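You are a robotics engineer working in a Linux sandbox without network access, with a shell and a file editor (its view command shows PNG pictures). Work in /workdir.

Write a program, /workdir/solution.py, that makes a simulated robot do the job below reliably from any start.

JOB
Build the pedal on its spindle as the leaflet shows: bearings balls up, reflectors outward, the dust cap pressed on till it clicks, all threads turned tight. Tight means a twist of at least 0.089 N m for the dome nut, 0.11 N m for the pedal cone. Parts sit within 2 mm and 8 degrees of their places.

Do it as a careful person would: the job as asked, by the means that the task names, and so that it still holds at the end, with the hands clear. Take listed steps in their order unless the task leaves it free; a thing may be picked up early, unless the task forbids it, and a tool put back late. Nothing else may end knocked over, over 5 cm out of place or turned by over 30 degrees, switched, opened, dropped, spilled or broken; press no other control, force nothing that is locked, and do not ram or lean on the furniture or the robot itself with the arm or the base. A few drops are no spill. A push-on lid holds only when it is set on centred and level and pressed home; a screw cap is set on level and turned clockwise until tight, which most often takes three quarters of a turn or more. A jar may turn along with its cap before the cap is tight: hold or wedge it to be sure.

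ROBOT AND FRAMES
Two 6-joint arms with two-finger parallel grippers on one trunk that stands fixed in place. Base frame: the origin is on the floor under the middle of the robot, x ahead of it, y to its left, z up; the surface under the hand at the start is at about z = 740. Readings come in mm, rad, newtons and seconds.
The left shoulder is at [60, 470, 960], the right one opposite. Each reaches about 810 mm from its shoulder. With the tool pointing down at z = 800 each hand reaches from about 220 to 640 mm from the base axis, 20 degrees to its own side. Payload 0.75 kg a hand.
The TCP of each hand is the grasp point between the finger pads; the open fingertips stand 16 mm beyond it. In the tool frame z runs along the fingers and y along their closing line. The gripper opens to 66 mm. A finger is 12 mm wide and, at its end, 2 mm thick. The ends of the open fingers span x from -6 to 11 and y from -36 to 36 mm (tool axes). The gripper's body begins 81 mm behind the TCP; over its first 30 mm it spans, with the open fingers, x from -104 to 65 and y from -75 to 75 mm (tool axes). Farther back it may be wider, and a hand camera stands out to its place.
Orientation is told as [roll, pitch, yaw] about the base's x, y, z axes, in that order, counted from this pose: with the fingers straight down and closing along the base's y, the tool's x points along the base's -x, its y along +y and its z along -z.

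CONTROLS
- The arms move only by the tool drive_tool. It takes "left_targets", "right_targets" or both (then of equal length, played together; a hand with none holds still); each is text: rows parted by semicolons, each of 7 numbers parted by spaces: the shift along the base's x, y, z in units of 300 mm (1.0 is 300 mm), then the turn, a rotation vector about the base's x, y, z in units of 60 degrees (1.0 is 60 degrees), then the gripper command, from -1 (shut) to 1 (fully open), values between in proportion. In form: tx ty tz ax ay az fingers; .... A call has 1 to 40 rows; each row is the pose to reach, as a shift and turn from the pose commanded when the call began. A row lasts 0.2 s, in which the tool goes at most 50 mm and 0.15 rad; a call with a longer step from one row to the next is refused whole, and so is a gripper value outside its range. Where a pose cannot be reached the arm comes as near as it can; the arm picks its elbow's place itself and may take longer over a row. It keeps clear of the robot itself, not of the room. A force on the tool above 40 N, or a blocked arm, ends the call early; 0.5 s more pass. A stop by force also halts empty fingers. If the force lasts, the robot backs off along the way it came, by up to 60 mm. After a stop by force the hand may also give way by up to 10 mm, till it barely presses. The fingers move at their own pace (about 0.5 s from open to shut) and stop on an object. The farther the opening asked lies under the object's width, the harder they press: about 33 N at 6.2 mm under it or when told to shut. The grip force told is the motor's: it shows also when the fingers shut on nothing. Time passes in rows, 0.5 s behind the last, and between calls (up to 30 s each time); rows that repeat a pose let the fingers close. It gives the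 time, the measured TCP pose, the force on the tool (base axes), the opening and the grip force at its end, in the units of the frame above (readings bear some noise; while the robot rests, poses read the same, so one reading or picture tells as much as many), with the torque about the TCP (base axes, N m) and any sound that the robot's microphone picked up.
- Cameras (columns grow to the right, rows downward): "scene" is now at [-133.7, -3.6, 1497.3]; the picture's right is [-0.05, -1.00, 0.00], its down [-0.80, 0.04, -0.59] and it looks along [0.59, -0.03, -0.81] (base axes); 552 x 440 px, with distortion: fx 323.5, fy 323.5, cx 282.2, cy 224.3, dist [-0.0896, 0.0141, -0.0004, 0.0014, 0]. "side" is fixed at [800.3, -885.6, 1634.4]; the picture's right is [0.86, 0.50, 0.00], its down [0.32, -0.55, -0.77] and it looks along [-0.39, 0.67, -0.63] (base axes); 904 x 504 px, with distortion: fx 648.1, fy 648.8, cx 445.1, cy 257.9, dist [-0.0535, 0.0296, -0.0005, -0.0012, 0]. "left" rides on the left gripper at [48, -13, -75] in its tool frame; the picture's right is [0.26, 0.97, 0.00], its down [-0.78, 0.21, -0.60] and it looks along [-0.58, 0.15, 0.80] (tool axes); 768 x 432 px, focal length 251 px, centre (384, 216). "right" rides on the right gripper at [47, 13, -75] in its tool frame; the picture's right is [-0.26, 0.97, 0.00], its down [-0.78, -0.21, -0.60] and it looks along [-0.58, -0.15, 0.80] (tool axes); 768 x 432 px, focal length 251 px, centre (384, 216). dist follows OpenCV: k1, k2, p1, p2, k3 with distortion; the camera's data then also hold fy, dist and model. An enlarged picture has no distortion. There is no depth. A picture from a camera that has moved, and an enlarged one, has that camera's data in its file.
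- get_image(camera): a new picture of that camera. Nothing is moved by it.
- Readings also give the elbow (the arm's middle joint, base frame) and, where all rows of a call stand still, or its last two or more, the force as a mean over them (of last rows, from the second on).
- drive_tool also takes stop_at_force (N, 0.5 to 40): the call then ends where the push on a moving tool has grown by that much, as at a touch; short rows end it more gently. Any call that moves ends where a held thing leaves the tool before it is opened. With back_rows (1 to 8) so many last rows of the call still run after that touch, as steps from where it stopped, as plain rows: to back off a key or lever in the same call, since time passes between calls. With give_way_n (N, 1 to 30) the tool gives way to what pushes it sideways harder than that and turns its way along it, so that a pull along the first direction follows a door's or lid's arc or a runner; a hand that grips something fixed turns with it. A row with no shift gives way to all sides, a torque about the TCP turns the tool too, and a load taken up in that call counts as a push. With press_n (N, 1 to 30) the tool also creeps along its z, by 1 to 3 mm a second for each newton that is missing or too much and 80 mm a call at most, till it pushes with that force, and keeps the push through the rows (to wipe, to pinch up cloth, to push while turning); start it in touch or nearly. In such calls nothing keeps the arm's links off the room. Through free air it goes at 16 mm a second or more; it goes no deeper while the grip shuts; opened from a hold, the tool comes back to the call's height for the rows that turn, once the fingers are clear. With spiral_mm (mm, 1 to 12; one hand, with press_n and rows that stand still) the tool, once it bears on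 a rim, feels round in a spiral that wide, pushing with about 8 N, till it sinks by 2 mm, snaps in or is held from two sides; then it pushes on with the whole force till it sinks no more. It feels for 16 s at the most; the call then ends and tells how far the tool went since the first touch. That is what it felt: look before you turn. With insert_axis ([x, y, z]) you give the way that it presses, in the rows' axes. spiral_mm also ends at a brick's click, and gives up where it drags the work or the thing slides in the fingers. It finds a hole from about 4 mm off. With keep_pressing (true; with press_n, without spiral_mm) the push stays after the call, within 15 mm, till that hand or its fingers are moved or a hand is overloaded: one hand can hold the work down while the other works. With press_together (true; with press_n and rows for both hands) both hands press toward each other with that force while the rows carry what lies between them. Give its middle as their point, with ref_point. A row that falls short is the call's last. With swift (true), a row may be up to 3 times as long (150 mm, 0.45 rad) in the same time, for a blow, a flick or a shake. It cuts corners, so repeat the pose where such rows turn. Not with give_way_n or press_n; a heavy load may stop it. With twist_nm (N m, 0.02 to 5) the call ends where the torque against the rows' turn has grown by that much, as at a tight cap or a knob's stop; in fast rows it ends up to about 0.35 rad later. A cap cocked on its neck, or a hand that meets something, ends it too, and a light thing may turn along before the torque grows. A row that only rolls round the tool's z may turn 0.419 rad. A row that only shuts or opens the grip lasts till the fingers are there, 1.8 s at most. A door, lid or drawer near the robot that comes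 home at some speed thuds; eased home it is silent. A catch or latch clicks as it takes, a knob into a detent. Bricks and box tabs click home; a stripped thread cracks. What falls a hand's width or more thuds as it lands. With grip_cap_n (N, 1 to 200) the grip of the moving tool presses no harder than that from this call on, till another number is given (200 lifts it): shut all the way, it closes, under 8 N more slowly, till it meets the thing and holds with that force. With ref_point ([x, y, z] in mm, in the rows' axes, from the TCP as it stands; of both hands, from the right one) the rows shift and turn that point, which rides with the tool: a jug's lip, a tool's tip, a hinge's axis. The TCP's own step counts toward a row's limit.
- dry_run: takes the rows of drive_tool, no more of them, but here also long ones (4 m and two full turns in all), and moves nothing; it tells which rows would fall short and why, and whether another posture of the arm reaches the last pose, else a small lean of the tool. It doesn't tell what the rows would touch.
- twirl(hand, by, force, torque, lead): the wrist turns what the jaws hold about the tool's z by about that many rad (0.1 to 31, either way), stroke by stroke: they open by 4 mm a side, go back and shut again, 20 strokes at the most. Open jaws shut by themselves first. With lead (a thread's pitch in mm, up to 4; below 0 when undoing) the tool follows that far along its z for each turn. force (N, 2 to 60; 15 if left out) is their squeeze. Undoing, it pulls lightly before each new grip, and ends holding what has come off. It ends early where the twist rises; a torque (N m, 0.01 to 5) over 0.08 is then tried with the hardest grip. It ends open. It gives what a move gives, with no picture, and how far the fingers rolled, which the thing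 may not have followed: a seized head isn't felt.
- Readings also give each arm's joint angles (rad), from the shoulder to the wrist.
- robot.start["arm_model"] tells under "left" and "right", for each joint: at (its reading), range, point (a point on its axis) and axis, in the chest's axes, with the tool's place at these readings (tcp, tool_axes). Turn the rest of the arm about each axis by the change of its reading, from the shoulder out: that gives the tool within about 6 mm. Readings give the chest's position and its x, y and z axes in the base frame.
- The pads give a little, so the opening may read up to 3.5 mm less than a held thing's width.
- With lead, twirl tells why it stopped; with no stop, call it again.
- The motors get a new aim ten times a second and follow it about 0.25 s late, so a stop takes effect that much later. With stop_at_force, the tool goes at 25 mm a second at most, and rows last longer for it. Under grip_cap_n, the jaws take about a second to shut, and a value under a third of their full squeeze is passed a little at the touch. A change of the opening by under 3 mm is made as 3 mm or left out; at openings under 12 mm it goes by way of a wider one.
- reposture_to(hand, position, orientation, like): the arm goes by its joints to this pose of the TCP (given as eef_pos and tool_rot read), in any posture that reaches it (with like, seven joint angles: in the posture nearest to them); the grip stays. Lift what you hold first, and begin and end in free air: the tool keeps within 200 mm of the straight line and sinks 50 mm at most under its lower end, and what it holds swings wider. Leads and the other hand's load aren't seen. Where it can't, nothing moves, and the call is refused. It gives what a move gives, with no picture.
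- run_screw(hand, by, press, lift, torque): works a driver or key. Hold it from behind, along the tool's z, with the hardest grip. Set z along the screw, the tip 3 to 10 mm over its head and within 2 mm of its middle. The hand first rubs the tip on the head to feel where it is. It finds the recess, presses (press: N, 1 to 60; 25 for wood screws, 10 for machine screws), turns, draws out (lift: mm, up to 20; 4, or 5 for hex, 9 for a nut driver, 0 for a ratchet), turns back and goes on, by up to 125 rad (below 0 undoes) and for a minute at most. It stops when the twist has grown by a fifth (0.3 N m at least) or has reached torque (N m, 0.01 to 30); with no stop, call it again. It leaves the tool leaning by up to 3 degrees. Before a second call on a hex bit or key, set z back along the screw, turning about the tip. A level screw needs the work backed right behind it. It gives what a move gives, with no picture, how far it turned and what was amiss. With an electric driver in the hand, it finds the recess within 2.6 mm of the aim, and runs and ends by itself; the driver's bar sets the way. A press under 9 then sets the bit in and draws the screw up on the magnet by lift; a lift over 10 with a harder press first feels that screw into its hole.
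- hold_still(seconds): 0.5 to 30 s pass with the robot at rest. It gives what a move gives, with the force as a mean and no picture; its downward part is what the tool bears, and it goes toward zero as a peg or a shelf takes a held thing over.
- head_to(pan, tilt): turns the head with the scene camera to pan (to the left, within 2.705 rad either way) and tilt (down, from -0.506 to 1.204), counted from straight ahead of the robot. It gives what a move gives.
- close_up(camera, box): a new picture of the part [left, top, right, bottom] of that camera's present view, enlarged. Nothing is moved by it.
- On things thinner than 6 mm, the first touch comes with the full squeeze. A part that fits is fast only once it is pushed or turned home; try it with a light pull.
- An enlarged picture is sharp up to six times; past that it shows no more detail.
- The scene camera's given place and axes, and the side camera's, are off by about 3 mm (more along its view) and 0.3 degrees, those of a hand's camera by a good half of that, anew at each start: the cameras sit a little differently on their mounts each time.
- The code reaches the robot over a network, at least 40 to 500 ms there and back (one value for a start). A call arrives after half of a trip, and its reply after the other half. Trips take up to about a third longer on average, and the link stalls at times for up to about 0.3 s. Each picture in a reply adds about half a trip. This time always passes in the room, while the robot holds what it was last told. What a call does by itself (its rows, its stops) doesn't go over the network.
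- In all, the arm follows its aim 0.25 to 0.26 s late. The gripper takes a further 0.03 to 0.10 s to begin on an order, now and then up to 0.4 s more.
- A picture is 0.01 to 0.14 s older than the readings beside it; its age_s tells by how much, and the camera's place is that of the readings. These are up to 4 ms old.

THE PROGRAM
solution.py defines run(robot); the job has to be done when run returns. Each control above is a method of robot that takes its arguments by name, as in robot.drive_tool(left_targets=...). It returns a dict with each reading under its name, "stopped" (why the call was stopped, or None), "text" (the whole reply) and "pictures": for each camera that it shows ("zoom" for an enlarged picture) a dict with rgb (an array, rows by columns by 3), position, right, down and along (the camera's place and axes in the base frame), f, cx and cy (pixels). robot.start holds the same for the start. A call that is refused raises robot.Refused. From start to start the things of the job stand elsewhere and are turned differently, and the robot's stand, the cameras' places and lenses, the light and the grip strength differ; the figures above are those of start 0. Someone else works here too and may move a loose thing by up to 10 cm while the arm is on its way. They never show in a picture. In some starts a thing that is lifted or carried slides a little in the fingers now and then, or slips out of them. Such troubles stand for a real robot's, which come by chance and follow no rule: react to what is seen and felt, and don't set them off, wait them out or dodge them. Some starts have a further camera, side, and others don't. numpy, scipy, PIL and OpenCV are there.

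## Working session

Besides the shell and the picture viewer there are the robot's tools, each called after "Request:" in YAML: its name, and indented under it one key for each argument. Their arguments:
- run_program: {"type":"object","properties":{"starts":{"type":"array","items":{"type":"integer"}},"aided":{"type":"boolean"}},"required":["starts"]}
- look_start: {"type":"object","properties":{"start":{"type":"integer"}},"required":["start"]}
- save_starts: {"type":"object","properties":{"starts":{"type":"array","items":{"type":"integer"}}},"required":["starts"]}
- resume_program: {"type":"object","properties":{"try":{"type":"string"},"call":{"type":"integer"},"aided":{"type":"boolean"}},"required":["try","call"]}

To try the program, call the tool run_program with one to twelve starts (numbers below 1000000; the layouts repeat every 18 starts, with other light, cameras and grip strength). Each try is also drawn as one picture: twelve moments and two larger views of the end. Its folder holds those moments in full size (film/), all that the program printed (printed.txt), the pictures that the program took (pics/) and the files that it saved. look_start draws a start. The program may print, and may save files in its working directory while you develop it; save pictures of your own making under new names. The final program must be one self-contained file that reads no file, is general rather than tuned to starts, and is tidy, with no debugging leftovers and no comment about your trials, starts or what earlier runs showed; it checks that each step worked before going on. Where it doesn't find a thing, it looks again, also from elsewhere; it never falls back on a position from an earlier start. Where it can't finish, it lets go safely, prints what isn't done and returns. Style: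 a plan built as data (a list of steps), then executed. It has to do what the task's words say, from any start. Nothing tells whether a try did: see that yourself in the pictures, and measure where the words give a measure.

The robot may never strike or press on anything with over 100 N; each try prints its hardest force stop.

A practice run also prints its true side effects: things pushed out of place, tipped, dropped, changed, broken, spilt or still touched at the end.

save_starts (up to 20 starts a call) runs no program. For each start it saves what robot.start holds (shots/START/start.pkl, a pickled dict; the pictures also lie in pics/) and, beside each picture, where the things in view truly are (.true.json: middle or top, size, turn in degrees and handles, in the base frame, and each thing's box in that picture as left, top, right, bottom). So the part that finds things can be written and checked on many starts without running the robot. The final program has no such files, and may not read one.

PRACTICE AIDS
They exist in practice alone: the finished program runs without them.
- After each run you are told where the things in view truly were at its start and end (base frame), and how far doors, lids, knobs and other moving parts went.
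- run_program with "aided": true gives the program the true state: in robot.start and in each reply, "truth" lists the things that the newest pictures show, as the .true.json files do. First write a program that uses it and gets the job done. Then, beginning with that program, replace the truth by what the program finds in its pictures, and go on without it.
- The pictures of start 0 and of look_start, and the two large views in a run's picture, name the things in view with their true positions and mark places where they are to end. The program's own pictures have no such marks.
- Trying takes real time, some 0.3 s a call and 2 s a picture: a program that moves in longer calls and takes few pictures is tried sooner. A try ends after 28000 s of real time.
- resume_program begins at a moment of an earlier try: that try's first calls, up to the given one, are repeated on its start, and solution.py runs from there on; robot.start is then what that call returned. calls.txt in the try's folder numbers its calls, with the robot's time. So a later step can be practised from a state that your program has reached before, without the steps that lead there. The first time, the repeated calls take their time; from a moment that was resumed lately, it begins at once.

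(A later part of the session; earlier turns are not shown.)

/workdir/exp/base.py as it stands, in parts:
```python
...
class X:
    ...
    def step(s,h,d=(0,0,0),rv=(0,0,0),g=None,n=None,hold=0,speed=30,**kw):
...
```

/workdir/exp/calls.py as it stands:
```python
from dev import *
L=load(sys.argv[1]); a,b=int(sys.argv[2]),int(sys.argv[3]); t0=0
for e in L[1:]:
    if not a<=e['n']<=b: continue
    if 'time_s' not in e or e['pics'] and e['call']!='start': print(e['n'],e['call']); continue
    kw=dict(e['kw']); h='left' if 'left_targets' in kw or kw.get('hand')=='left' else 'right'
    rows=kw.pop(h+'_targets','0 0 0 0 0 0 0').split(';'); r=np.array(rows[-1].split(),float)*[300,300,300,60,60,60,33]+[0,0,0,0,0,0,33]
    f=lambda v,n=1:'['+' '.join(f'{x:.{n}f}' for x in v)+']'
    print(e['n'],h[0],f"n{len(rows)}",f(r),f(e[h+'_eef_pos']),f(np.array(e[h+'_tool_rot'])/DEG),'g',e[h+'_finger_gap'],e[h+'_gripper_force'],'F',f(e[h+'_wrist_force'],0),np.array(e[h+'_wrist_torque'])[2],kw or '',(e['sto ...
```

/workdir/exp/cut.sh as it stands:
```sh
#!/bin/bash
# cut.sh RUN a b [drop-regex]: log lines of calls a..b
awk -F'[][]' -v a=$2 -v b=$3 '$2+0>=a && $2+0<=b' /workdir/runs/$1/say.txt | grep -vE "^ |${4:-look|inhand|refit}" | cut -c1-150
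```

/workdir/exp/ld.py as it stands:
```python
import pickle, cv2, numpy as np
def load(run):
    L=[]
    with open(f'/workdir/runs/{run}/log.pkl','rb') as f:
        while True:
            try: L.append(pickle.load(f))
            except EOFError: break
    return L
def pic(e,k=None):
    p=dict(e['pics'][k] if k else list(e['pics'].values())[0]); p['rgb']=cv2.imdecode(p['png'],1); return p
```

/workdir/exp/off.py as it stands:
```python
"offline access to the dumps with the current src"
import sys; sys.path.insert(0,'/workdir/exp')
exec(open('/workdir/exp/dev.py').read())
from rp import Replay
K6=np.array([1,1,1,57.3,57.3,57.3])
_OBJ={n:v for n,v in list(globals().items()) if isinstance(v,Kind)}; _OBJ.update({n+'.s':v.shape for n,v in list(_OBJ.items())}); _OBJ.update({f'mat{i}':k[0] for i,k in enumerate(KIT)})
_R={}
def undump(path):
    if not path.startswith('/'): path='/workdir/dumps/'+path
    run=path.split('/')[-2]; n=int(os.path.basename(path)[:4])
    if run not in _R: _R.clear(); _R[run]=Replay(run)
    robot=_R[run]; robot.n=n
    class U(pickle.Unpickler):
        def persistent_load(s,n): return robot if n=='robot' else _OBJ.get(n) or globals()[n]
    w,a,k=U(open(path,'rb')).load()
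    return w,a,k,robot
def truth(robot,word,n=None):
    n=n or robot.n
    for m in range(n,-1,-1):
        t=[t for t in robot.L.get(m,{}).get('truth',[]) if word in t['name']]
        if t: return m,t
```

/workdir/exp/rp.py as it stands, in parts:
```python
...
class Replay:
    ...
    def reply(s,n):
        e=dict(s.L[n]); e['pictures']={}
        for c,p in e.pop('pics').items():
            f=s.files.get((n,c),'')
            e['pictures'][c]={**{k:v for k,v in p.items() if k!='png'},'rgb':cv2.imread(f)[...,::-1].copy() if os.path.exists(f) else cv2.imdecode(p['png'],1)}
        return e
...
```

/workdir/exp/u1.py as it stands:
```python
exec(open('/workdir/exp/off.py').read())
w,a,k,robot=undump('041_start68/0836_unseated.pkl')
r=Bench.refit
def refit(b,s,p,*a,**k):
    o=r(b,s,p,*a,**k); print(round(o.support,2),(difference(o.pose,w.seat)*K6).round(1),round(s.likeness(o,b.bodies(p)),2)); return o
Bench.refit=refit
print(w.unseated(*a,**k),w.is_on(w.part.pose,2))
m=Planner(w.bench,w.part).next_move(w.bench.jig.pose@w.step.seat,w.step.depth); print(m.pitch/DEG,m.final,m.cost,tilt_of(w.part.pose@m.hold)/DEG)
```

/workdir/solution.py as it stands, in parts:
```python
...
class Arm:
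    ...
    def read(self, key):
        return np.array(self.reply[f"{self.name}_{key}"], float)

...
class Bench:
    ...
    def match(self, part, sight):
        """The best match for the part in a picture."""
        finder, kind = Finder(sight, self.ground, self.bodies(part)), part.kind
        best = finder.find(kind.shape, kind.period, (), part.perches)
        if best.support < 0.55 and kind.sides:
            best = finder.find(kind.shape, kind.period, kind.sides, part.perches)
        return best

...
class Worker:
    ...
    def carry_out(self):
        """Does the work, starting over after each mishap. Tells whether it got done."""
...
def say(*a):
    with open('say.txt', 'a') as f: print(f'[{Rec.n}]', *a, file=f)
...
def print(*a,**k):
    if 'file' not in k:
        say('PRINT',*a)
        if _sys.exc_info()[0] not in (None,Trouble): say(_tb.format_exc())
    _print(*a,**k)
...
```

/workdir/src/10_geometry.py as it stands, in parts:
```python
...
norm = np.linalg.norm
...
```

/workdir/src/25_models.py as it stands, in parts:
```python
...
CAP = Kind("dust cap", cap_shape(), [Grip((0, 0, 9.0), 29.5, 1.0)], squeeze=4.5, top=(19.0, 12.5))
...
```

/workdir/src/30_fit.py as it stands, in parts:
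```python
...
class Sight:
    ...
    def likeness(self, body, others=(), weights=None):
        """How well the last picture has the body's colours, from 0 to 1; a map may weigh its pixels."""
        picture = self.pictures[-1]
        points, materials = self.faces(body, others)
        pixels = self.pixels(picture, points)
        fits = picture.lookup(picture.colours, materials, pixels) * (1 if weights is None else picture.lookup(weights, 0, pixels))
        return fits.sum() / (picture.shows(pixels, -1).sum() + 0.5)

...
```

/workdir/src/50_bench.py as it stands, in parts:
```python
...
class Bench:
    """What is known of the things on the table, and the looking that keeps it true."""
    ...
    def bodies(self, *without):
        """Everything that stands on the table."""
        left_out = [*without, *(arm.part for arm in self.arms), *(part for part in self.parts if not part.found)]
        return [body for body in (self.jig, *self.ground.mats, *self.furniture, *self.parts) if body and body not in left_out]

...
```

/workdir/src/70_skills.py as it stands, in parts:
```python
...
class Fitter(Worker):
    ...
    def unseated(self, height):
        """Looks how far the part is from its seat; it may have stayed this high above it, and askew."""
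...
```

```bash
cd /workdir; ./exp/cut.sh 042_start72 101 135 'bands|travel| look ' | cut -c1-130 | head -24; ./exp/cut.sh 042_start89 1024 1060 'bands|travel| look ' | cut -c1-130 | head -16;  ./exp/cut.sh 042_start84 1730 1765 'bands|travel| look ' | cut -c1-130 | head -20; cat exp/pv.py
```

```text
[101]   fingers 32.0 -> 32.3 0.1N [-0.1 0.1 0.0 -0.0 0.0 0.1]
[102]   glide [1.7 1.5 8.0 0.6 -0.6 -0.1] F [1 1 -8] 32.3
[107] TRACK [0 0 0] [0 0 0] [0 0 0] jig at [309 -11] -81 [([309.0, -12.0], -82.0)] [0.72, 0.58, 0.6]
[111]   refit seal 0.65 [-0.7 1.2 -0.6 0.0 -0.5 -0.0]
[111]   refit seal 0.62 [-0.6 1.1 -0.0 9.5 -26.4 -1.0]
[111]   refit seal 0.59 [-0.9 0.7 -0.6 9.3 -28.3 -0.3]
[111]   refit seal 0.57 [-1.1 0.5 -1.2 7.7 -29.5 -0.1]
[111]   refit seal 0.55 [-1.3 0.2 -1.7 6.3 -30.4 0.2]
[111]   refit seal 0.50 [-1.1 -0.1 -1.2 1.9 -24.5 -0.3]
[111]   refit seal 0.50 [-1.3 -0.4 -1.9 0.8 -24.0 -0.0]
[111]   refit seal 0.39 [-0.9 -0.6 -0.9 8.3 -12.1 0.1]
[111]   refit seal 0.47 [-1.6 -0.7 -2.5 8.9 -38.8 -0.2]
[111]   refit seal 0.22 [-0.8 -0.1 -0.9 0.3 -20.8 -0.7]
[111]   refit seal 0.20 [-0.6 -0.2 -0.7 5.2 -9.9 0.0]
[111]   refit seal 0.23 [0.4 0.5 1.5 3.0 -0.5 0.1]
[111]   refit seal 0.23 [0.4 0.1 0.7 3.3 -3.5 0.0]
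[111]   refit seal 0.24 [0.2 -0.1 -0.1 8.0 -0.3 0.2]
[111]   refit seal 0.25 [-0.3 -0.1 -0.2 11.1 0.2 0.1]
[111]   refit seal 0.20 [0.4 0.0 -0.0 -8.2 -4.1 -0.1]
[111]   refit seal 0.17 [0.3 -0.3 -0.5 -8.6 -8.4 0.0]
[111]   refit seal 0.15 [-0.1 -0.1 -0.2 2.4 -6.6 -0.0]
[111]   refit seal 0.19 [-0.6 0.3 0.7 8.6 -5.2 -0.3]
[111]   refit seal 0.20 [-0.7 -0.1 -0.6 7.2 -5.8 -0.4]
[111]   refit seal 0.17 [-0.3 -0.5 -1.4 -6.0 -4.6 0.1]
[1024]   fingers 29.4 -> 29.3 0.0N [0.1 -0.1 0.1 -0.1 -0.1 -0.0]
[1025]   glide [-0.2 -0.5 5.1 0.6 -0.5 -0.4] F [1 -0 -7] 29.3
[1033] TRACK [0 0 0] [0 0 0] [0 0 0] jig at [359 -32] -106 [([360.0, -35.0], -106.0)] [0.16, 0.19, 0.45, 0.33, 0.59, 0.59]
[1037]   refit cone 0.46 [0.6 0.2 -2.1 -1.4 0.5 0.0]
[1037]   refit cone 0.62 [0.6 -0.0 -4.4 0.2 15.5 -0.0]
[1037]   refit cone 0.24 [0.2 -0.3 -1.7 -1.0 2.7 -0.0]
[1037]   refit cone 0.18 [0.2 -0.0 -0.1 -2.3 9.5 -0.0]
[1037]   SEATED 3.3 from 9 cone 0.62 [0.6 -0.0 -1.4 0.2 15.5 -0.0] TRUE [63 -123 4] tilt 0 yaw 78
[1037] PLAN cone: right w21.4 pitch0 pick lean-16 az-1 put lean0 az179 at [359 -32 860] final=True cost 0.5 cpu 0.1
[1040]   refit cone 0.75 [-3.1 0.0 -0.1 -1.2 0.2 0.3]
[1041]   glide [-0.7 -0.6 -0.4 -0.5 0.0 0.2] F [4 5 6] 29.3
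[1043]   refit cone 0.56 [-0.6 1.0 -0.4 0.0 0.0 -0.0]
[1044]   settle 1 [0.1 -0.1 -1.4 0.2 0.1 -0.0]
[1045]   glide [0.0 -0.3 -0.6 0.2 -0.2 -0.2] F [20 24 -0] 29.3
[1047]   refit cone 0.50 [-1.2 0.7 -0.9 -0.3 -0.1 0.1]
[1048]   settle 1 [-0.5 -0.2 -0.6 -0.3 -0.0 0.1]
[1737] TRACK [0 0 0] [0 0 0] [0 0 0] jig at [314 0] -132 [([312.0, 5.0], -132.0)] [0.14, 0.16, 0.44, 0.34, 0.57, 0.59]
[1741]   refit bearing 0.77 [-0.7 -0.5 -1.2 0.9 -0.4 -0.0]
[1741]   refit bearing 0.70 [-0.4 -0.3 -1.1 15.0 -15.0 -0.0]
[1741]   refit bearing 0.60 [-0.5 -0.4 -0.9 14.8 -13.8 0.2]
[1741]   refit bearing 0.64 [-0.7 -0.5 -2.2 18.8 -18.9 0.0]
[1741]   refit bearing 0.62 [-0.8 -0.6 -4.2 21.3 -21.1 -0.2]
[1741]   refit bearing 0.19 [-0.2 0.1 -0.7 4.2 2.0 0.0]
[1741]   refit bearing 0.63 [-0.8 -0.6 -3.1 1.2 -3.7 -1.6]
[1741]   refit bearing 0.64 [-1.2 -0.5 -3.4 -3.7 -17.3 -12.6]
[1741]   refit bearing 0.20 [0.3 -0.4 0.2 -0.8 0.5 0.8]
[1741]   refit bearing 0.41 [-1.0 -0.0 -3.0 1.7 -11.7 6.2]
[1741]   refit bearing 0.29 [-0.1 -0.4 -1.8 8.1 5.0 -1.9]
[1741]   refit bearing 0.63 [-0.7 -0.9 -3.4 18.9 11.8 13.4]
[1741]   SEATED 4.8 from 14 bearing 0.70 [-0.4 -0.3 1.9 15.0 -15.0 -0.0] TRUE [0 0 40] tilt 0 yaw -138
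[1741] PLAN bearing: right w20.9 pitch-20 pick lean2 az48 put lean-20 az168 at [314 0 855] final=True cost 1.9 cpu 0.8
[1744]   refit bearing 0.66 [-0.0 0.4 0.6 -1.2 -2.5 -1.0]
[1745]   glide [0.3 -0.6 1.9 -0.1 -0.1 -0.1] F [2 4 5] 29.0
[1747]   refit bearing 0.60 [-1.2 -0.4 -0.2 -1.4 1.9 0.0]
[1750]   settle 3 [0.3 0.3 1.6 -1.2 1.9 0.0]
[1751]   glide [1.1 -0.2 0.0 0.0 0.0 -0.1] F [-11 -19 -1] 29.0
"pv.py RUN n1 n2 ... : montage of the logged pictures"
from rp import *
import numpy as np
R=Replay(sys.argv[1]); ims=[]
for n in map(int,sys.argv[2:]):
    for c,p in R.reply(n)['pictures'].items():
        im=cv2.resize(p['rgb'][...,::-1].copy(),(640,360),interpolation=cv2.INTER_AREA); cv2.putText(im,f'{n} {c}',(5,20),0,0.6,(0,255,0),1); ims.append(im)
ims+=[0*ims[0]]*(len(ims)%2)
cv2.imwrite('/workdir/v/m.png',np.vstack([np.hstack(ims[k:k+2]) for k in range(0,len(ims),2)]))
```

```bash
cd /workdir/exp; cat > dump2.py <<'EOF'
"dump2.py RUN..: replays each injected drop from its step's snapshot, up to the first look at the part"
from rp import *
import re
for run in sys.argv[1:]:
    d=f'/workdir/dumps/{run}'; os.makedirs(d,exist_ok=True); os.chdir(d)
    G={'__name__':'__main__'}; exec(compile(open(f'/workdir/runs/{run}/solution.py').read(),'sol','exec'),G)
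    G['_draw']=lambda *a,**k:None; G['say']=G['snapshot']=lambda *a:None; S={}
    def rec(s,name,kw,r):
        if G['Rec'].n>S.get('stop',9999): raise KeyError
        G['_D'].update(on=G['Rec'].n==S.get('n',0)-3,skip=0)
    G['Rec']._rec=rec
    class R:
        integers=staticmethod(lambda *a:S['row'])
    G['_rng']=R
    def dumper(name):
        def f(w,*a,**k):
            b=getattr(w,'bench',w)
            if G['Rec'].n<S['n']: return
            for arm in b.arms: arm.reply={k:v for k,v in arm.reply.items() if k!='pictures'}
            with open(f"{G['Rec'].n:04d}_{name}.pkl",'wb') as f: G['_P'](f).dump((w,a[:1] if name=='seek' else a,k))
            if name=='seek': raise KeyError
        return f
    for c,name in(('Fitter','unseated'),('Bench','seek'),('Fitter','recover')): G['_wrap'](G[c],name,dumper(name))
    rp=Replay(run); robot=G['Rec'](rp)
    for l in open(f'/workdir/runs/{run}/say.txt'):
        if m:=re.match(r'\[(\d+)\] ===== ',l): snap=int(m[1])
        if m:=re.match(r'\[(\d+)\] NOTE DROPPED.*row (\d+)',l):
            S.update(n=int(m[1]),row=int(m[2]),stop=int(m[1])+25)
            b,tag=G['restore'](robot,f'{run}/snap_{snap}.pkl'); rp.n=snap; step=G['PLAN'][tag]
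            try: (G['_Trial'] if tag>12 else step.worker)(b,step).carry_out()
            except KeyError as e: print(run,l.strip(),e,flush=True)
EOF
(python3 dump2.py 042_start{72,73,75,76,77,79} >/tmp/d1.log 2>&1 &); (python3 dump2.py 042_start{81,83,84,85,86,89} >/tmp/d2.log 2>&1 &); sed -n 1,150p ../src/30_fit.py
```

```text
# ---------------------------------------------------------------- fitting shapes to pictures

class Picture:
    """An undistorted picture with maps of its edges."""

    def __init__(self, data):
        self.rgb, self.f, self.centre = data["rgb"], data["f"], np.array([data["cx"], data["cy"]])
        self.size = np.array(self.rgb.shape[1::-1])
        u, _, vt = np.linalg.svd(np.array([data["right"], data["down"], data["along"]]).T)
        self.told = pose(data["position"], u @ vt)
        self.light = np.log(self.rgb.astype(np.float32) + 20)
        self.tensor = self._tensor(self.light, 1.1)
        self.responses = {}

    @staticmethod
    def _tensor(light, blur):
        smooth = cv2.GaussianBlur(light, (0, 0), blur)
        gx, gy = (cv2.Sobel(smooth, cv2.CV_32F, i, 1 - i, scale=1 / 8) for i in (1, 0))
        return np.dstack([(gx * gx).sum(2), (gx * gy).sum(2), (gy * gy).sum(2)])

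    @staticmethod
    def _strength(tensor, nx, ny):
        """The contrast of edges whose normal is near (nx, ny)."""
        across = tensor[..., 0] * nx * nx + 2 * tensor[..., 1] * nx * ny + tensor[..., 2] * ny * ny
        along = tensor[..., 0] + tensor[..., 2] - across
        return np.sqrt(np.maximum(across - 5 * along, 0))

    @cached_property
    def colours(self):
        """For each material, how well each pixel fits it, from 0 to 1; a rim of zeros is added."""
        features = self.light @ np.float32([[1 / 3, 1, 0], [1 / 3, -1, 1], [1 / 3, 0, -1]]) - np.float32([5.05, 0.15, 0.25])
        wood = features[np.all(abs(features) < (0.7, 0.15, 0.14), axis=2)]
        features -= np.median(np.vstack([wood[::9], np.zeros((500, 3))]), axis=0)
        odds = np.array([np.exp(-0.5 * np.sum(((features - m[:3]) / m[3:]) ** 2, 2)) for m in MATERIALS])
        rivals = odds[WOOD] + odds[RED] + 0.02
        return np.pad([odd / (rivals + odd * (material > RED)) for material, odd in enumerate(odds)], ((0, 0), (1, 1), (1, 1)))

    def lookup(self, maps, layers, pixels, shrink=1):
        """Values at these pixels in maps that have a rim and may be shrunken."""
        spots = np.clip((pixels + 0.5) / shrink + 1, 0, np.array(maps.shape[:0:-1]) - 1).astype(int)
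        return maps[layers, spots[..., 1], spots[..., 0]]

    def project(self, points):
        """Pixels of points in the camera's axes."""
        return self.f * points[..., :2] / np.maximum(points[..., 2:], 1e-3) + self.centre

    def ray(self, pixels):
        pixels = np.asarray(pixels, float)
        return np.concatenate([(pixels - self.centre) / self.f, np.ones(pixels.shape[:-1] + (1,))], -1)

    def shows(self, pixels, margin=3):
        return np.all((pixels > margin) & (pixels < self.size - 1 - margin), axis=-1)

    def crossings(self, pixels, normals, reach, keep=5):
        """Offsets along the normals, and clearness from 0 to 1, of the best edges near each pixel."""
        offsets = np.arange(-reach - 1, reach + 2, dtype=float)
        tangents = normals[:, ::-1] * [1, -1]
        tensor = 0
        for aside in (-2, 0, 2):
            spots = (pixels + aside * tangents)[:, None] + offsets[:, None] * normals[:, None]
            tensor = tensor + cv2.remap(self.tensor, spots.astype(np.float32), None, cv2.INTER_LINEAR) / 3
        profile = self._strength(tensor, normals[:, :1], normals[:, 1:])
        before, here, after = profile[:, :-2], profile[:, 1:-1], profile[:, 2:]
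        clear = np.where((here > before) & (here >= after), here ** 2 / (here ** 2 + 0.03 ** 2), 0)
        fine = offsets[1:-1] + np.clip(0.5 * (after - before) / np.maximum(2 * here - before - after, 1e-6), -0.5, 0.5)
        best = np.argsort(-clear * np.exp(-0.5 * (fine / reach) ** 2), axis=1)[:, :keep]
        return np.take_along_axis(fine, best, 1), np.take_along_axis(clear, best, 1)

    def response(self, shrink):
        """For eight directions, how much an edge near each pixel of a shrunken picture stands out."""
        if shrink not in self.responses:
            small = cv2.resize(self.light, None, fx=1 / shrink, fy=1 / shrink, interpolation=cv2.INTER_AREA)
            tensor, layers = self._tensor(small, 0.8), []
            for angle in np.arange(8) * np.pi / 8:
                strength = self._strength(tensor, float(np.cos(angle)), float(np.sin(angle)))
                clear = strength ** 2 / (strength ** 2 + (0.04 * shrink ** 0.5) ** 2)
                layers.append(cv2.GaussianBlur(clear, (0, 0), 0.8) - 0.5 * cv2.GaussianBlur(clear, (0, 0), 5))
            self.responses[shrink] = np.pad(layers, ((0, 0), (1, 1), (1, 1)))
        return self.responses[shrink]

    def edginess(self, pixels, normals, shrink):
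        directions = np.round(np.arctan2(normals[:, 1], normals[:, 0]) * 8 / np.pi).astype(int) % 8
        return self.lookup(self.response(shrink), directions, pixels, shrink)


@dataclass(eq=False)
class Sight:
    """Pictures taken from one camera pose, with the bodies that ride along and block the view."""
    pictures: list
    pose: np.ndarray
    spread: np.ndarray = None
    riders: list = field(default_factory=list)

    def samples(self, body, picture, others=()):
        """The body's edge samples in plain view: points, pixels, pixel normals and weights."""
        eye = self.pose[:3, 3]
        points, tangents, weights = body.shape.outline(carry(inverse(body.pose), eye))
        points, tangents = carry(body.pose, points), tangents @ body.pose[:3, :3].T
        back = inverse(self.pose)
        local = carry(back, points)
        pixels = picture.project(local)
        chosen = np.flatnonzero((weights > 0) & (local[:, 2] > 12) & picture.shows(pixels))
        chosen = chosen[~self.hidden(points[chosen], [body, *others])]
        along = picture.project(carry(back, points[chosen] + 0.1 * tangents[chosen])) - pixels[chosen]
        weights = weights[chosen] * np.minimum(1, norm(along, axis=1) * 10 * body.shape.step / 4)
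        return points[chosen], pixels[chosen], unit(along)[:, ::-1] * [1, -1], weights, chosen

    def faces(self, body, others=()):
        """The body's coloured samples in plain view, but for steel that mirrors the table: points and materials."""
        faces = body.shape.faces
        points, normals, materials = carry(body.pose, faces[:, :3]), faces[:, 3:6] @ body.pose[:3, :3].T, faces[:, 6].astype(int)
        rays = unit(self.pose[:3, 3] - points)
        facing = np.sum(rays * normals, 1)
        mirrors = (materials == STEEL) & (2 * facing * normals[:, 2] < rays[:, 2])
        chosen = (facing > 0.15) & ~mirrors & ~self.hidden(points, [body, *others])
        return points[chosen], materials[chosen]

    def pixels(self, picture, points):
        return picture.project(carry(inverse(self.pose), points))

    def likeness(self, body, others=(), weights=None):
        """How well the last picture has the body's colours, from 0 to 1; a map may weigh its pixels."""
        picture = self.pictures[-1]
        points, materials = self.faces(body, others)
        pixels = self.pixels(picture, points)
        fits = picture.lookup(picture.colours, materials, pixels) * (1 if weights is None else picture.lookup(weights, 0, pixels))
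        return fits.sum() / (picture.shows(pixels, -1).sum() + 0.5)

    def brightness(self, points, bodies):
        """The last picture's log brightness at those of the points that are in plain view."""
        picture = self.pictures[-1]
        pixels = self.pixels(picture, points)
        columns, rows = np.int32(pixels[picture.shows(pixels) & ~self.hidden(points, bodies)]).T
        return cv2.GaussianBlur(picture.light.mean(2), (0, 0), 2)[rows, columns]

    def hidden(self, points, bodies):
        hidden = np.zeros(len(points), bool)
        for body in {id(b): b for b in bodies}.values():
            hidden |= body.hides(points, self.pose[:3, 3])
        local = carry(inverse(self.pose), points)
        for rider in self.riders:
            hidden |= rider.hides(local, np.zeros(3))
        return hidden

    def pixel_rates(self, picture, points):
        """How the pixels of points move as the points move: N x 2 x 3."""
        local = carry(inverse(self.pose), points)
        axes = self.pose[:3, :3].T
        return picture.f / local[:, 2, None, None] * (axes[:2] - (local[:, :2] / local[:, 2:])[:, :, None] * axes[2])
```

```bash
cd /workdir/exp; cat > dv.py <<'EOF'
"dv.py NNN start:n:word ... : where a dropped part came to lie"
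from rp import *
import numpy as np
ims=[]; R=None
for a in sys.argv[2:]:
    s,n,word,x,y=a.split(':'); n=int(n); run=f'{sys.argv[1]}_start{s}'
    if not R or R.run!=run: R=Replay(run)
    best=None
    for m in range(n,n+90):
        e=R.L.get(m,{}); T=[t for t in e.get('truth',[]) if word in t['name'] and np.hypot(t['centre'][0]-int(x),t['centre'][1]-int(y))<15]
        for c,p in e.get('pics',{}).items():
            for t in T:
                d=np.array(t['centre'])-p['position']; z=d@p['along']; u=np.array([d@p['right'],d@p['down']])/z*p['f']+[p['cx'],p['cy']]
                if z>0 and 30<u[0]<730 and 30<u[1]<400 and (not best or p['f']/z>best[0]): best=(p['f']/z,m,c,u,t)
    if not best: print(a,'none'); continue
    k,m,c,u,t=best; im=R.reply(m)['pictures'][c]['rgb'][...,::-1]; z=250/(k*(max(t['size'])+50))
    im=cv2.warpAffine(im.copy(),np.array([[z,0,125-z*u[0]],[0,z,125-z*u[1]]]),(250,250),flags=cv2.INTER_AREA); cv2.putText(im,f"{s} {m} {word} t{t['tilt']}",(3,15),0,0.5,(0,255,0),1); ims.append(im)
ims+=[0*ims[0]]*(-len(ims)%5)
cv2.imwrite('/workdir/v/m.png',np.vstack([np.hstack(ims[k:k+5]) for k in range(0,len(ims),5)]))
EOF
python3 dv.py 042 72:276:bearing:308:-43 73:501:barrel:375:47 73:1316:refl:330:-86 73:1477:outer:352:34 75:743:washer:387:-2 75:1117:nut:340:-26 76:159:bearing:324:-228 76:716:barrel:396:137 76:1260:block:326:86 76:1455:outer:327:248 77:786:block:452:126 77:1228:nut:514:77 79:155:bearing:402:-201 79:1116:block:425:200 81:282:barrel:550:57 81:1268:outer:397:248 83:823:block:273:-6 84:960:washer:326:37 86:1084:bearing:529:-200 89:923:bearing:507:-178
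```

```text
(no output)
```

View /workdir/v/m.png

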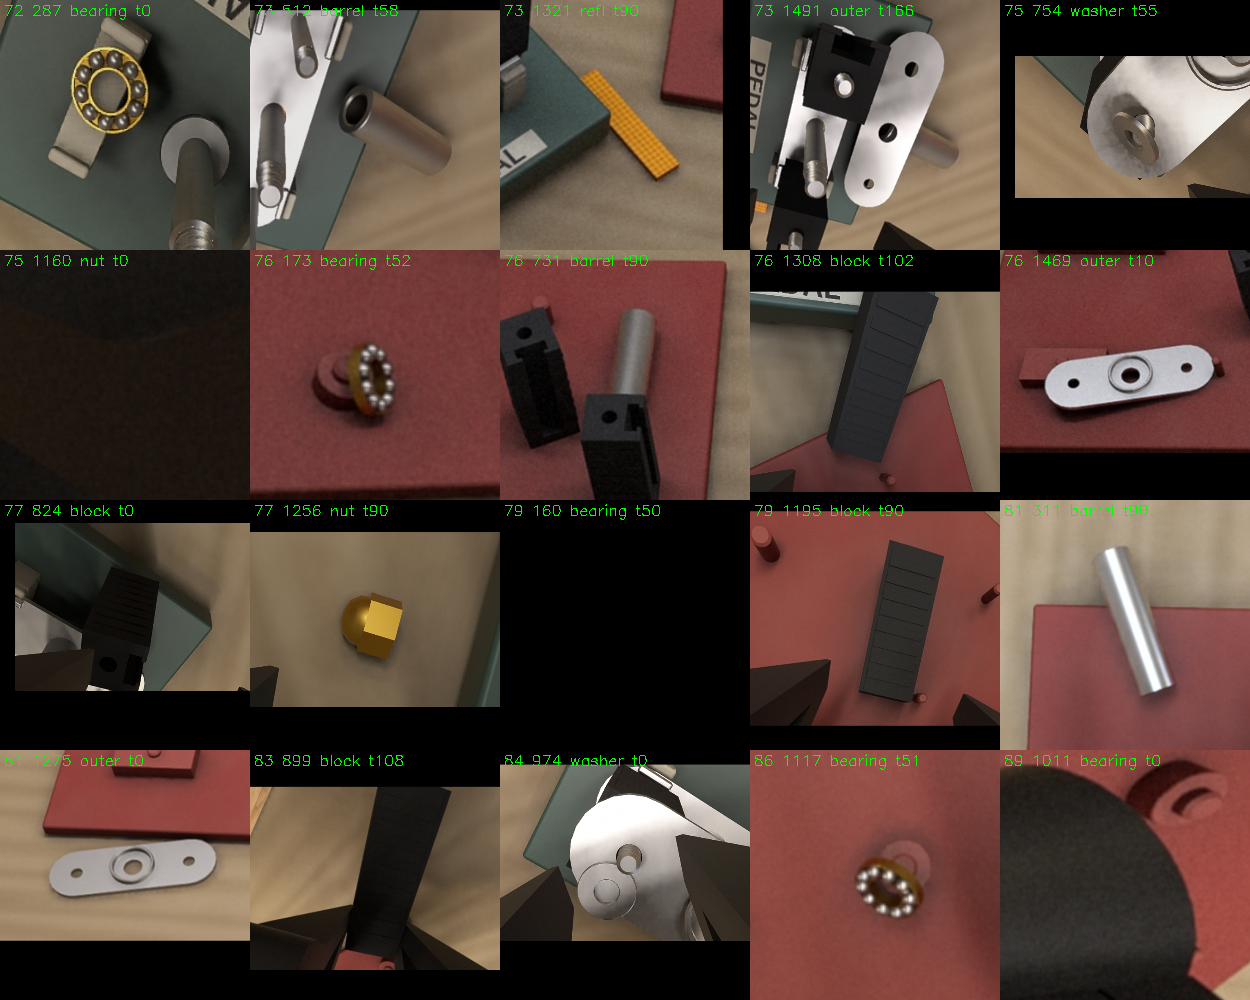

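```bash
cd /workdir/exp; sleep 100; cat /tmp/d1.log /tmp/d2.log | wc -l; grep -h -i "diverg\|Error" /tmp/d1.log /tmp/d2.log | head -5; pgrep -f dump2; ls ../dumps/*/*unseated* | wc -l; cat > u2.py <<'EOF'
exec(open('/workdir/exp/off.py').read())
import glob,collections
r=Bench.refit; G=[]
def refit(b,s,p,*a,**k):
    o=r(b,s,p,*a,**k); G.append((o.support,s.likeness(o,b.bodies(p)),o)); return o
Bench.refit=refit; out=collections.defaultdict(list)
for f in sorted(sum([glob.glob(f'/workdir/dumps/{a}*/*unseated.pkl') for a in sys.argv[1:]],[])):
    try:
        w,a,k,robot=undump(f); G.clear(); v=w.unseated(*a,**k)
    except Exception as e: continue
    s,l,o=max(G,key=lambda g:g[0]); t=truth(robot,w.part.name.split()[-1] if 'plate' not in w.part.name else w.part.name.split()[0])
    on=t and min(norm((x['centre']-o.middle)*(1,1,0.5)) for x in t[1])<9 and t[0]>=robot.n-2
    if w.part.kind is CAP: on='042' not in f
    if on or s>0.42: out[w.part.name,bool(on)].append(f'{s*100:.0f}/{l*100:.0f}'+('!' if (v<np.inf)!=bool(on) else ''))
for k in sorted(out): print(*k,*out[k])
EOF

```

```text
127
267
```

```bash
cd /workdir/exp; time timeout 570 python3 u2.py 039 041 042
```

```text
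Traceback (most recent call last):
  File "/workdir/exp/u2.py", line 11, in <module>
    s,l,o=max(G,key=lambda g:g[0]); t=truth(robot,w.part.name.split()[-1] if 'plate' not in w.part.name else w.part.name.split()[0])
          ~~~^^^^^^^^^^^^^^^^^^^^^
ValueError: max() iterable argument is empty

real	0m32.100s
user	0m56.620s
sys	0m0.759s
```

```bash
cd /workdir/exp; sed -i 's/^    s,l,o=max/    if not G: continue\n    s,l,o=max/' u2.py; sed -i '2i import os; os.environ["OPENBLAS_NUM_THREADS"]="1"' off.py; time timeout 570 python3 u2.py 039 041 042
```

```text
barrel True 81/79 78/67 82/90 82/68 81/38 77/84 80/68 78/85 71/85 81/88 81/80 76/87 80/82 79/91 79/85
bearing False 83/18 54/1 63/0 49/0 42/0 53/0 63/0
bearing True 81/61 77/82 87/57 77/75 82/61 86/48 79/57 83/74 76/66 79/82 83/63 76/68 84/83 81/75 85/58 80/89 87/73 78/55 79/83 88/53 87/84 85/55 86/65 77/69 75/66 79/76 83/76 86/70
cone True 72/91 74/91 67/92 72/92 70/92 74/93 65/92 78/90 68/93
dome nut True 82/91 87/88 83/92 80/92 79/90 84/89 83/90 78/91 84/92 81/92 82/88 85/91 82/90 80/92 85/91 84/92 86/89 88/87 87/89
dust cap True 92/93 88/94 94/93 87/93 89/94 91/93 90/91 90/94 92/93 79/94 83/94 91/92 92/93 90/94 91/93 90/94
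outer plate True 87/92 84/93 83/91 86/93 84/93 88/86 87/86 83/92 82/88 89/87
reflector False 48/6 46/1 62/2 61/2 49/5 45/5 46/12 61/0 51/1 53/11 53/0 49/3 53/11
reflector True 92/82 85/76 81/89 85/44 80/69 80/68 84/79 83/71 81/52 87/71 87/66 83/83 83/84 83/82 85/88 85/88 83/86 85/85 80/82 80/84 89/87 89/86 79/89 85/79 84/86 86/81 85/77 79/66 88/67 84/66 87/77 88/76 88/76 93/87 93/89 93/81 90/69 84/64 87/65 87/73 88/75 89/71 87/81 76/83 82/70 81/57 68/79 83/77 81/73 85/75 82/89
seal False 65/7
seal True 81/81 75/87 79/92 80/92 78/88 85/90 81/77 79/92 74/91 77/92 79/92 76/88 79/92 84/80 63/88 83/93
studded plate True 78/86 81/90 86/79 78/85 82/84 80/76 80/80 85/72 79/84 81/84 82/73 82/81 83/75
tread block True 78/77 82/94 80/94 73/94 76/87 84/92 73/85 72/94 75/83 76/87 74/94 71/85 85/94 79/86 82/94 75/93 87/87 82/67 79/87 75/94 69/94 80/86 82/94
washer True 83/82 82/68 76/82 77/76 81/86 80/93 75/75 72/75 76/89 79/92 87/83 78/85 87/86 64/86 85/92 82/93 84/90 85/87 72/85 76/92 82/84 81/93 81/94 76/89 72/88 76/89 73/88 75/89 74/89 82/92 82/65
real	3m22.392s
user	3m17.306s
sys	0m3.801s
```

```bash
cd /workdir; ./exp/cut.sh 042_start72 111 135 'bands|travel| look |^.111.   refit' | cut -c1-130 | head -24; cd exp; echo "class _Trial(Fitter): pass" >> off.py; sed -i "s/^w,a,k,robot=undump(.*/w,a,k,robot=undump(sys.argv[1])/; /^m=Planner/d" u1.py; ls ../dumps/042_start84 | grep unse | tail -3; python3 u1.py 042_start84/$(ls ../dumps/042_start84 | grep "^17.*unse" | head -1); python3 u1.py 042_start89/$(ls ../dumps/042_start89 | grep "^10.*unse" | head -1); grep -A12 "PRINT.*matmul" ../runs/042_start79/say.txt | head -1; grep -B14 "^ValueError" ../runs/042_start79/say.txt | grep -v "\^\|~" | cut -c1-150
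```

```text
[111]   SEATED inf from 95 seal 0.83 [0.0 0.0 0.0 0.0 0.0 0.0] TRUE [2 -103 1] tilt 180 yaw -170
[114]   match seal 0.88 [312 -114 740] tilt 0
[114] PLAN seal: right w24.0 pitch-10 pick lean-10 az0 put lean-10 az129 at [309 -11 774] final=True cost 2.2 cpu 0.4
[118]   refit seal 0.85 [0.7 -0.2 0.4 -0.1 -0.1 0.0]
[119]   glide [0.1 -0.4 0.8 0.1 -0.1 -0.3] F [2 2 6] 32.3
[121]   refit seal 0.86 [-0.1 -0.1 -0.0 -0.0 -0.1 0.0]
[121]   settle 0 [0.1 -0.3 -1.1 0.0 -0.2 -0.3]
[122]   glide [0.8 -0.8 -0.3 0.1 0.0 -0.0] F [2 1 4] 32.3
[124]   refit seal 0.85 [-0.1 0.0 -0.2 -0.1 -0.1 -0.0]
[125]   settle 1 [0.7 0.3 0.3 0.2 -0.1 0.0]
[128]   fingers 15.0 -> 17.4 10.6N [0.4 -0.7 0.1 -0.1 0.0 0.2]
[128] TROUBLE the fingers missed the seal
[128] PRINT fit the seal: the fingers missed the seal
[128] RECOVER 2 TRUE [2 -104 2] tilt 180 yaw -170
[129]   fingers 32.0 -> 31.6 0.2N [0.4 0.1 0.4 -0.0 0.1 0.1]
[130]   glide [-2.2 -0.2 -0.7 0.2 0.2 -0.1] F [-1 0 -9] 31.6
[135] TRACK [0 0 0] [0 0 0] [0 0 0] jig at [309 -11] -81 [([309.0, -12.0], -82.0)] [0.72, 0.58, 0.6]
0441_unseated.pkl
0638_unseated.pkl
0719_unseated.pkl
[1325] PRINT fit the outer plate: matmul: Input operand 1 does not have enough dimensions (has 0, gufunc core with signature (n?,k),(k,m?)->(n?,m?) requires 1)
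[1325] PRINT fit the outer plate: matmul: Input operand 1 does not have enough dimensions (has 0, gufunc core with signature (n?,k),(k,m?)->(n?,m?) re
[1325] Traceback (most recent call last):
  File "solution.py", line 1875, in carry_out
    self.work()
  File "solution.py", line 2111, in work
    self.put_on()
  File "solution.py", line 2275, in put_on
    if self.engage() and not self.part.kind.tight:
  File "solution.py", line 2262, in engage
    self.travel(raised(self.bench.jig.pose @ self.site, step.depth + 22) @ inverse(self.arm.load.pose))
ValueError: matmul: Input operand 1 does not have enough dimensions (has 0, gufunc core with signature (n?,k),(k,m?)->(n?,m?) requires 1)Traceback (most recent call last):
  File "/workdir/exp/u1.py", line 2, in <module>
    w,a,k,robot=undump(sys.argv[1])
                ~~~~~~^^^^^^^^^^^^^
  File "<string>", line 11, in undump
ValueError: invalid literal for int() with base 10: ''
Traceback (most recent call last):
  File "/workdir/exp/u1.py", line 2, in <module>
    w,a,k,robot=undump(sys.argv[1])
                ~~~~~~^^^^^^^^^^^^^
  File "<string>", line 11, in undump
ValueError: invalid literal for int() with base 10: ''
```

```bash
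cd /workdir/exp; sed -i "s/rp.n=snap; step/rp.n=G['Rec'].since=snap; step/; s/^            b,tag=G/            if S['stop']<750: continue\n            b,tag=G/" dump2.py; (python3 dump2.py 042_start{72,73,75,76,77,79} >/tmp/d1.log 2>&1 &); (python3 dump2.py 042_start{81,83,84,85,86,89} >/tmp/d2.log 2>&1 &); cd ..; grep -h "fingers 15.0 " runs/042*/say.txt | cut -c1-40 | tr '\n' ';'; echo; cd exp; python3 calls.py 042_start72 124 129 | cut -c1-220; python3 pv.py 042_start72 124 143; ../exp/cut.sh 042_start86 865 900 'bands|travel| look |refit' | cut -c1-140 | head -14
```

```text
[95]   fingers 15.0 -> 22.4 22.8N [0.2 0;[128]   fingers 15.0 -> 17.4 10.6N [0.4 ;[152]   fingers 15.0 -> 17.6 10.7N [0.3 ;[180]   fingers 15.0 -> 17.6 10.1N [-0.0;[203]   fingers 15.0 -> 17.6 10.3N [-0.1;[227]   fingers 15.0 -> 17.6 9.7N [-0.2 ;[253]   fingers 15.0 -> 17.8 9.7N [-0.3 ;[182]   fingers 15.0 -> 22.3 29.3N [0.2 ;[207]   fingers 15.0 -> 22.3 29.5N [0.0 ;[69]   fingers 15.0 -> 22.8 27.2N [-0.2 ;[71]   fingers 15.0 -> 22.4 32.8N [-0.3 ;[49]   fingers 15.0 -> 22.1 28.4N [0.9 -;[77]   fingers 15.0 -> 22.4 28.2N [-0.3 ;[53]   fingers 15.0 -> 22.7 29.0N [0.1 0;[32]   fingers 15.0 -> 22.2 32.6N [0.1 0;[76]   fingers 15.0 -> 22.5 32.3N [-0.6 ;[70]   fingers 15.0 -> 22.6 32.3N [0.1 0;[113]   fingers 15.0 -> 22.0 24.9N [-0.5;[77]   fingers 15.0 -> 22.6 32.5N [0.7 -;
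124 close_up
125 r n1 [5.0 0.6 -0.3 0.1 -0.5 -0.3 32.0] [315.9 -119.7 757.5] [-0.3 12.3 -2.9] g 32.5 0.5 F [-8 -7 8] 0.12  
126 r n4 [-3.3 -1.1 -2.2 -0.5 0.6 0.3 32.0] [316.0 -119.7 757.4] [-0.2 12.4 -2.8] g 32.3 0.0 F [-4 -4 6] 0.03  
127 r n4 [-0.7 -0.9 -2.5 -0.2 0.3 0.1 32.0] [316.1 -119.7 757.4] [-0.2 12.5 -2.8] g 32.3 0.1 F [-3 -4 11] 0.04  
128 r n2 [4.1 4.6 13.4 1.3 -1.0 0.0 15.0] [316.5 -120.4 757.5] [-0.3 12.5 -2.6] g 17.4 10.6 F [1 2 0] 0.09  
129 r n2 [0.4 -0.7 0.1 -0.1 -0.0 0.2 32.0] [316.9 -120.3 757.9] [-0.3 12.6 -2.5] g 31.6 0.2 F [-6 -7 -2] -0.12  
[865]   match washer 0.88 [487 -230 749] tilt 0
[865] PLAN washer: right w15.9 pitch-10 pick lean-10 az60 put lean-10 az-66 at [366 6 854] final=True cost 1.5 cpu 0.2
[870]   glide [0.8 0.6 0.7 0.0 -0.0 0.1] F [4 3 5] 23.5
[872]   settle 0 [0.1 0.5 -0.2 0.1 0.1 0.1]
[873]   glide [-0.1 -0.0 -0.3 -0.1 0.0 0.1] F [4 4 4] 23.5
[876]   settle 1 [-0.1 -0.0 -0.2 -0.0 -0.0 -0.1]
[879]   fingers 6.9 -> 14.0 17.5N [-0.1 0.1 0.1 -0.1 0.1 0.1]
[880]   ! drive_tool stopped in row 4 (right hand): the held thing left the tool; the commanded pose is now the measured one
[880]   glide [-0.6 -0.5 17.4 -0.2 0.1 -0.4] F [-5 -3 1] 7.2
[880] TROUBLE stopped in row 4 (right hand): the held thing left the tool; the commanded pose is now the measured one
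[880] PRINT fit the first washer: stopped in row 4 (right hand): the held thing left the tool; the commanded pose is now the measured one
[880] RECOVER 2 TRUE [140 -211 10] tilt 180 yaw 29
[881]   fingers 23.9 -> 24.2 0.0N [0.2 -0.2 -0.0 -0.0 -0.1 0.0]
[882]   glide [1.1 2.0 3.6 0.2 -0.2 0.1] F [-2 -3 -9] 24.2
```

```bash
cd /workdir; ./exp/cut.sh 042_start79 1120 1142 'bands|travel| look |glide|fingers|TRACK|TROUB' | cut -c1-120 | grep -A22 SEATED; ./exp/cut.sh 042_start83 850 910 'bands|travel| look |glide|fingers|TRACK|TROUB' | cut -c1-120 | tail -12;  ./exp/cut.sh 042_start79 735 790 'bands|travel| look |glide|TRACK|TROUB' | cut -c1-120 | grep -A14 SEATED; grep -h "PLAN refl" runs/042*/say.txt | grep -v "pitch-\?[012]\?[05] " | cut -c1-120
```

```text
[881] PLAN tread block: left w24.9 pitch90 pick lean21 az-88 put lean21 az-58 at [253 27 754] final=False cost 4.4 cpu 4
[884]   refit tread block 0.81 [-0.2 -0.4 0.6 -0.3 0.4 0.3]
[887]   refit tread block 0.75 [1.4 0.8 0.7 -0.3 1.0 -0.4]
[888]   settle 1 [0.6 -0.0 1.6 -0.4 1.5 -0.2]
[891]   refit tread block 0.73 [-0.2 -0.4 0.3 0.0 0.0 0.3]
[893]   settle 2 [-0.5 -0.2 -0.3 0.0 0.4 0.2]
[896]   inhand tread block 0.75 [-0.6 -1.6 5.6 0.0 -5.8 -1.7] at [57.8 -0.2 18.5]
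[899]   inhand tread block 0.81 [-1.0 0.9 3.2 0.2 -2.9 0.8] at [56.8 0.7 21.6]
[900]   settle 1 [-0.1 -1.0 0.5 -0.1 0.0 -0.3]
[907]   refit tread block 0.60 [-4.2 -6.4 -0.0 53.2 -72.6 2.2]
[907]   PUT [249 20 755] tilt 89 TRUE [-146 -84 12] tilt 90 yaw -111
[907] PLAN tread block: right w24.0 pitch-50 pick lean42 az127 put lean-50 az-30 at [271 -1 740] final=False cost 8.2 cp
[1175] PLAN reflector: left w12.7 pitch-50 pick lean40 az-127 put lean-50 az60 at [330 100 740] final=False cost 8.1 cpu
[1202] PLAN reflector: left w12.7 pitch-40 pick lean50 az-120 put lean-40 az102 at [335 8 791] final=True cost 7.7 cpu 2
[592] PLAN reflector: right w12.7 pitch-40 pick lean50 az-45 put lean-40 az-136 at [351 22 791] final=True cost 8.5 cpu 
[700] PLAN reflector: right w12.7 pitch-90 pick lean-0 az-36 put lean-0 az144 at [326 -112 742] final=False cost 8.3 cpu
[728] PLAN reflector: right w12.7 pitch-50 pick lean40 az144 put lean-50 az-60 at [350 -130 740] final=False cost 8.2 cp
[462] PLAN reflector: right w12.7 pitch60 pick lean-30 az-127 put lean60 az120 at [440 -40 740] final=False cost 10.9 cp
[579] PLAN reflector: right w12.7 pitch60 pick lean-30 az-170 put lean60 az120 at [440 -40 740] final=False cost 10.7 cp
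```

```bash
cd /workdir; ./exp/cut.sh 042_start79 1120 1142 'bands|travel| look |glide|fingers|TRACK|TROUB' | cut -c1-120 | head -16; ./exp/cut.sh 042_start83 907 935 'bands|travel| look |glide|fingers|TRACK|TROUB' | cut -c1-120 | head -12;  ./exp/cut.sh 042_start79 729 775 'bands|travel| look |glide|TRACK|TROUB' | cut -c1-120 | head -16; cat /tmp/d1.log /tmp/d2.log | wc -l; pgrep -f dump2
```

```text
[1125]   match tread block 0.88 [434 169 761] tilt 90
[1125] PLAN tread block: left w24.9 pitch60 pick lean-30 az112 put lean60 az-120 at [289 121 740] final=False cost 11.3 
[1129]   refit tread block 0.87 [-0.9 0.0 0.1 0.2 0.2 0.1]
[1129] PLAN tread block: left w24.9 pitch60 pick lean-30 az-68 put lean60 az-120 at [401 79 740] final=False cost 9.4 cp
[1132]   refit tread block 0.83 [0.1 0.0 -0.2 -0.2 0.2 -0.2]
[1132] PLAN tread block: left w24.9 pitch60 pick lean-30 az112 put lean60 az-120 at [289 121 740] final=False cost 11.2 
[1135]   refit tread block 0.85 [0.0 0.0 0.1 -0.0 0.1 0.2]
[1135] PLAN tread block: left w24.9 pitch60 pick lean-30 az-68 put lean60 az-120 at [401 79 740] final=False cost 9.4 cp
[1138]   refit tread block 0.84 [-2.5 -1.0 0.0 67.9 -166.6 -0.6]
[1138] PRINT fit the second tread block: the tread block could not be made out
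[1138] RECOVER 2 TRUE [97 199 21] tilt 90 yaw 134
[907]   refit tread block 0.60 [-4.2 -6.4 -0.0 53.2 -72.6 2.2]
[907]   PUT [249 20 755] tilt 89 TRUE [-146 -84 12] tilt 90 yaw -111
[907] PLAN tread block: right w24.0 pitch-50 pick lean42 az127 put lean-50 az-30 at [271 -1 740] final=False cost 8.2 cp
[913]   refit tread block 0.41 [-0.4 -4.3 -2.1 55.7 -70.0 4.1]
[913]   match tread block 0.90 [289 -32 752] tilt 90
[913] PLAN tread block: left w24.9 pitch-90 pick lean0 az-53 put lean0 az97 at [267 213 752] final=False cost 6.1 cpu 4.
[919]   refit tread block 0.76 [0.0 0.5 -0.5 -0.3 -0.4 -0.2]
[919] PLAN tread block: right w24.9 pitch-50 pick lean39 az127 put lean-50 az-30 at [271 1 740] final=False cost 9.3 cpu
[925]   refit tread block 0.78 [-0.1 -1.0 1.8 0.4 0.5 0.3]
[925] PLAN tread block: left w24.9 pitch-90 pick lean-0 az-52 put lean-0 az98 at [267 213 752] final=False cost 6.0 cpu 
[931]   refit tread block 0.79 [-0.4 0.7 -0.8 -0.4 -0.4 -0.2]
[931] PRINT fit the second tread block: the tread block could not be made out
[729]   fingers 13.9 -> 14.1 0.1N [-0.1 -0.1 -0.0 0.0 0.0 0.0]
[737]   match studded plate 0.16 [494 423 760] tilt 106
[738]   match studded plate 0.23 [450 380 762] tilt 94
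[739]   match studded plate 0.22 [462 390 761] tilt 88
[740]   match studded plate 0.32 [637 244 755] tilt 96
[741]   match studded plate 0.30 [634 242 755] tilt 93
[742]   match studded plate 0.18 [244 48 756] tilt 104
[743]   match studded plate 0.25 [676 -94 756] tilt 99
[744]   match studded plate 0.28 [669 -62 735] tilt 14
[745]   match studded plate 0.14 [258 -15 741] tilt 6
[746]   match studded plate 0.17 [536 -462 756] tilt 99
[747]   match studded plate 0.31 [254 -445 756] tilt 99
[748]   match studded plate 0.30 [259 -449 758] tilt 116
[752]   match studded plate 0.42 [473 374 765] tilt 99
[752] PLAN studded plate: left w5.9 pitch85 pick lean-14 az-29 put lean57 az-60 at [527 450 747] final=False cost 8.9 cp
[755]   refit studded plate 0.51 [0.1 -1.3 0.4 0.1 0.3 -2.0]
16
11745
11747
```

```bash
cd /workdir/exp; cat > pv2.py <<'EOF'
"pv2.py gamma RUN:n ... : montage of logged pictures, brightened"
from rp import *
import numpy as np
ims=[]; R=None
for a in sys.argv[2:]:
    run,n=a.split(':')
    if not R or R.run!=run: R=Replay(run)
    for c,p in R.reply(int(n))['pictures'].items():
        im=cv2.resize(np.uint8(255*(p['rgb'][...,::-1]/255)**float(sys.argv[1])),(600,338),interpolation=cv2.INTER_AREA); cv2.putText(im,a,(5,20),0,0.6,(0,255,0),1); ims.append(im)
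ims+=[0*ims[0]]*(len(ims)%2)
cv2.imwrite('/workdir/v/m.png',np.vstack([np.hstack(ims[k:k+2]) for k in range(0,len(ims),2)]))
EOF
python3 pv2.py 0.6 042_start79:1129 042_start79:1132 042_start83:919 042_start83:925
```

```text
(no output)
```

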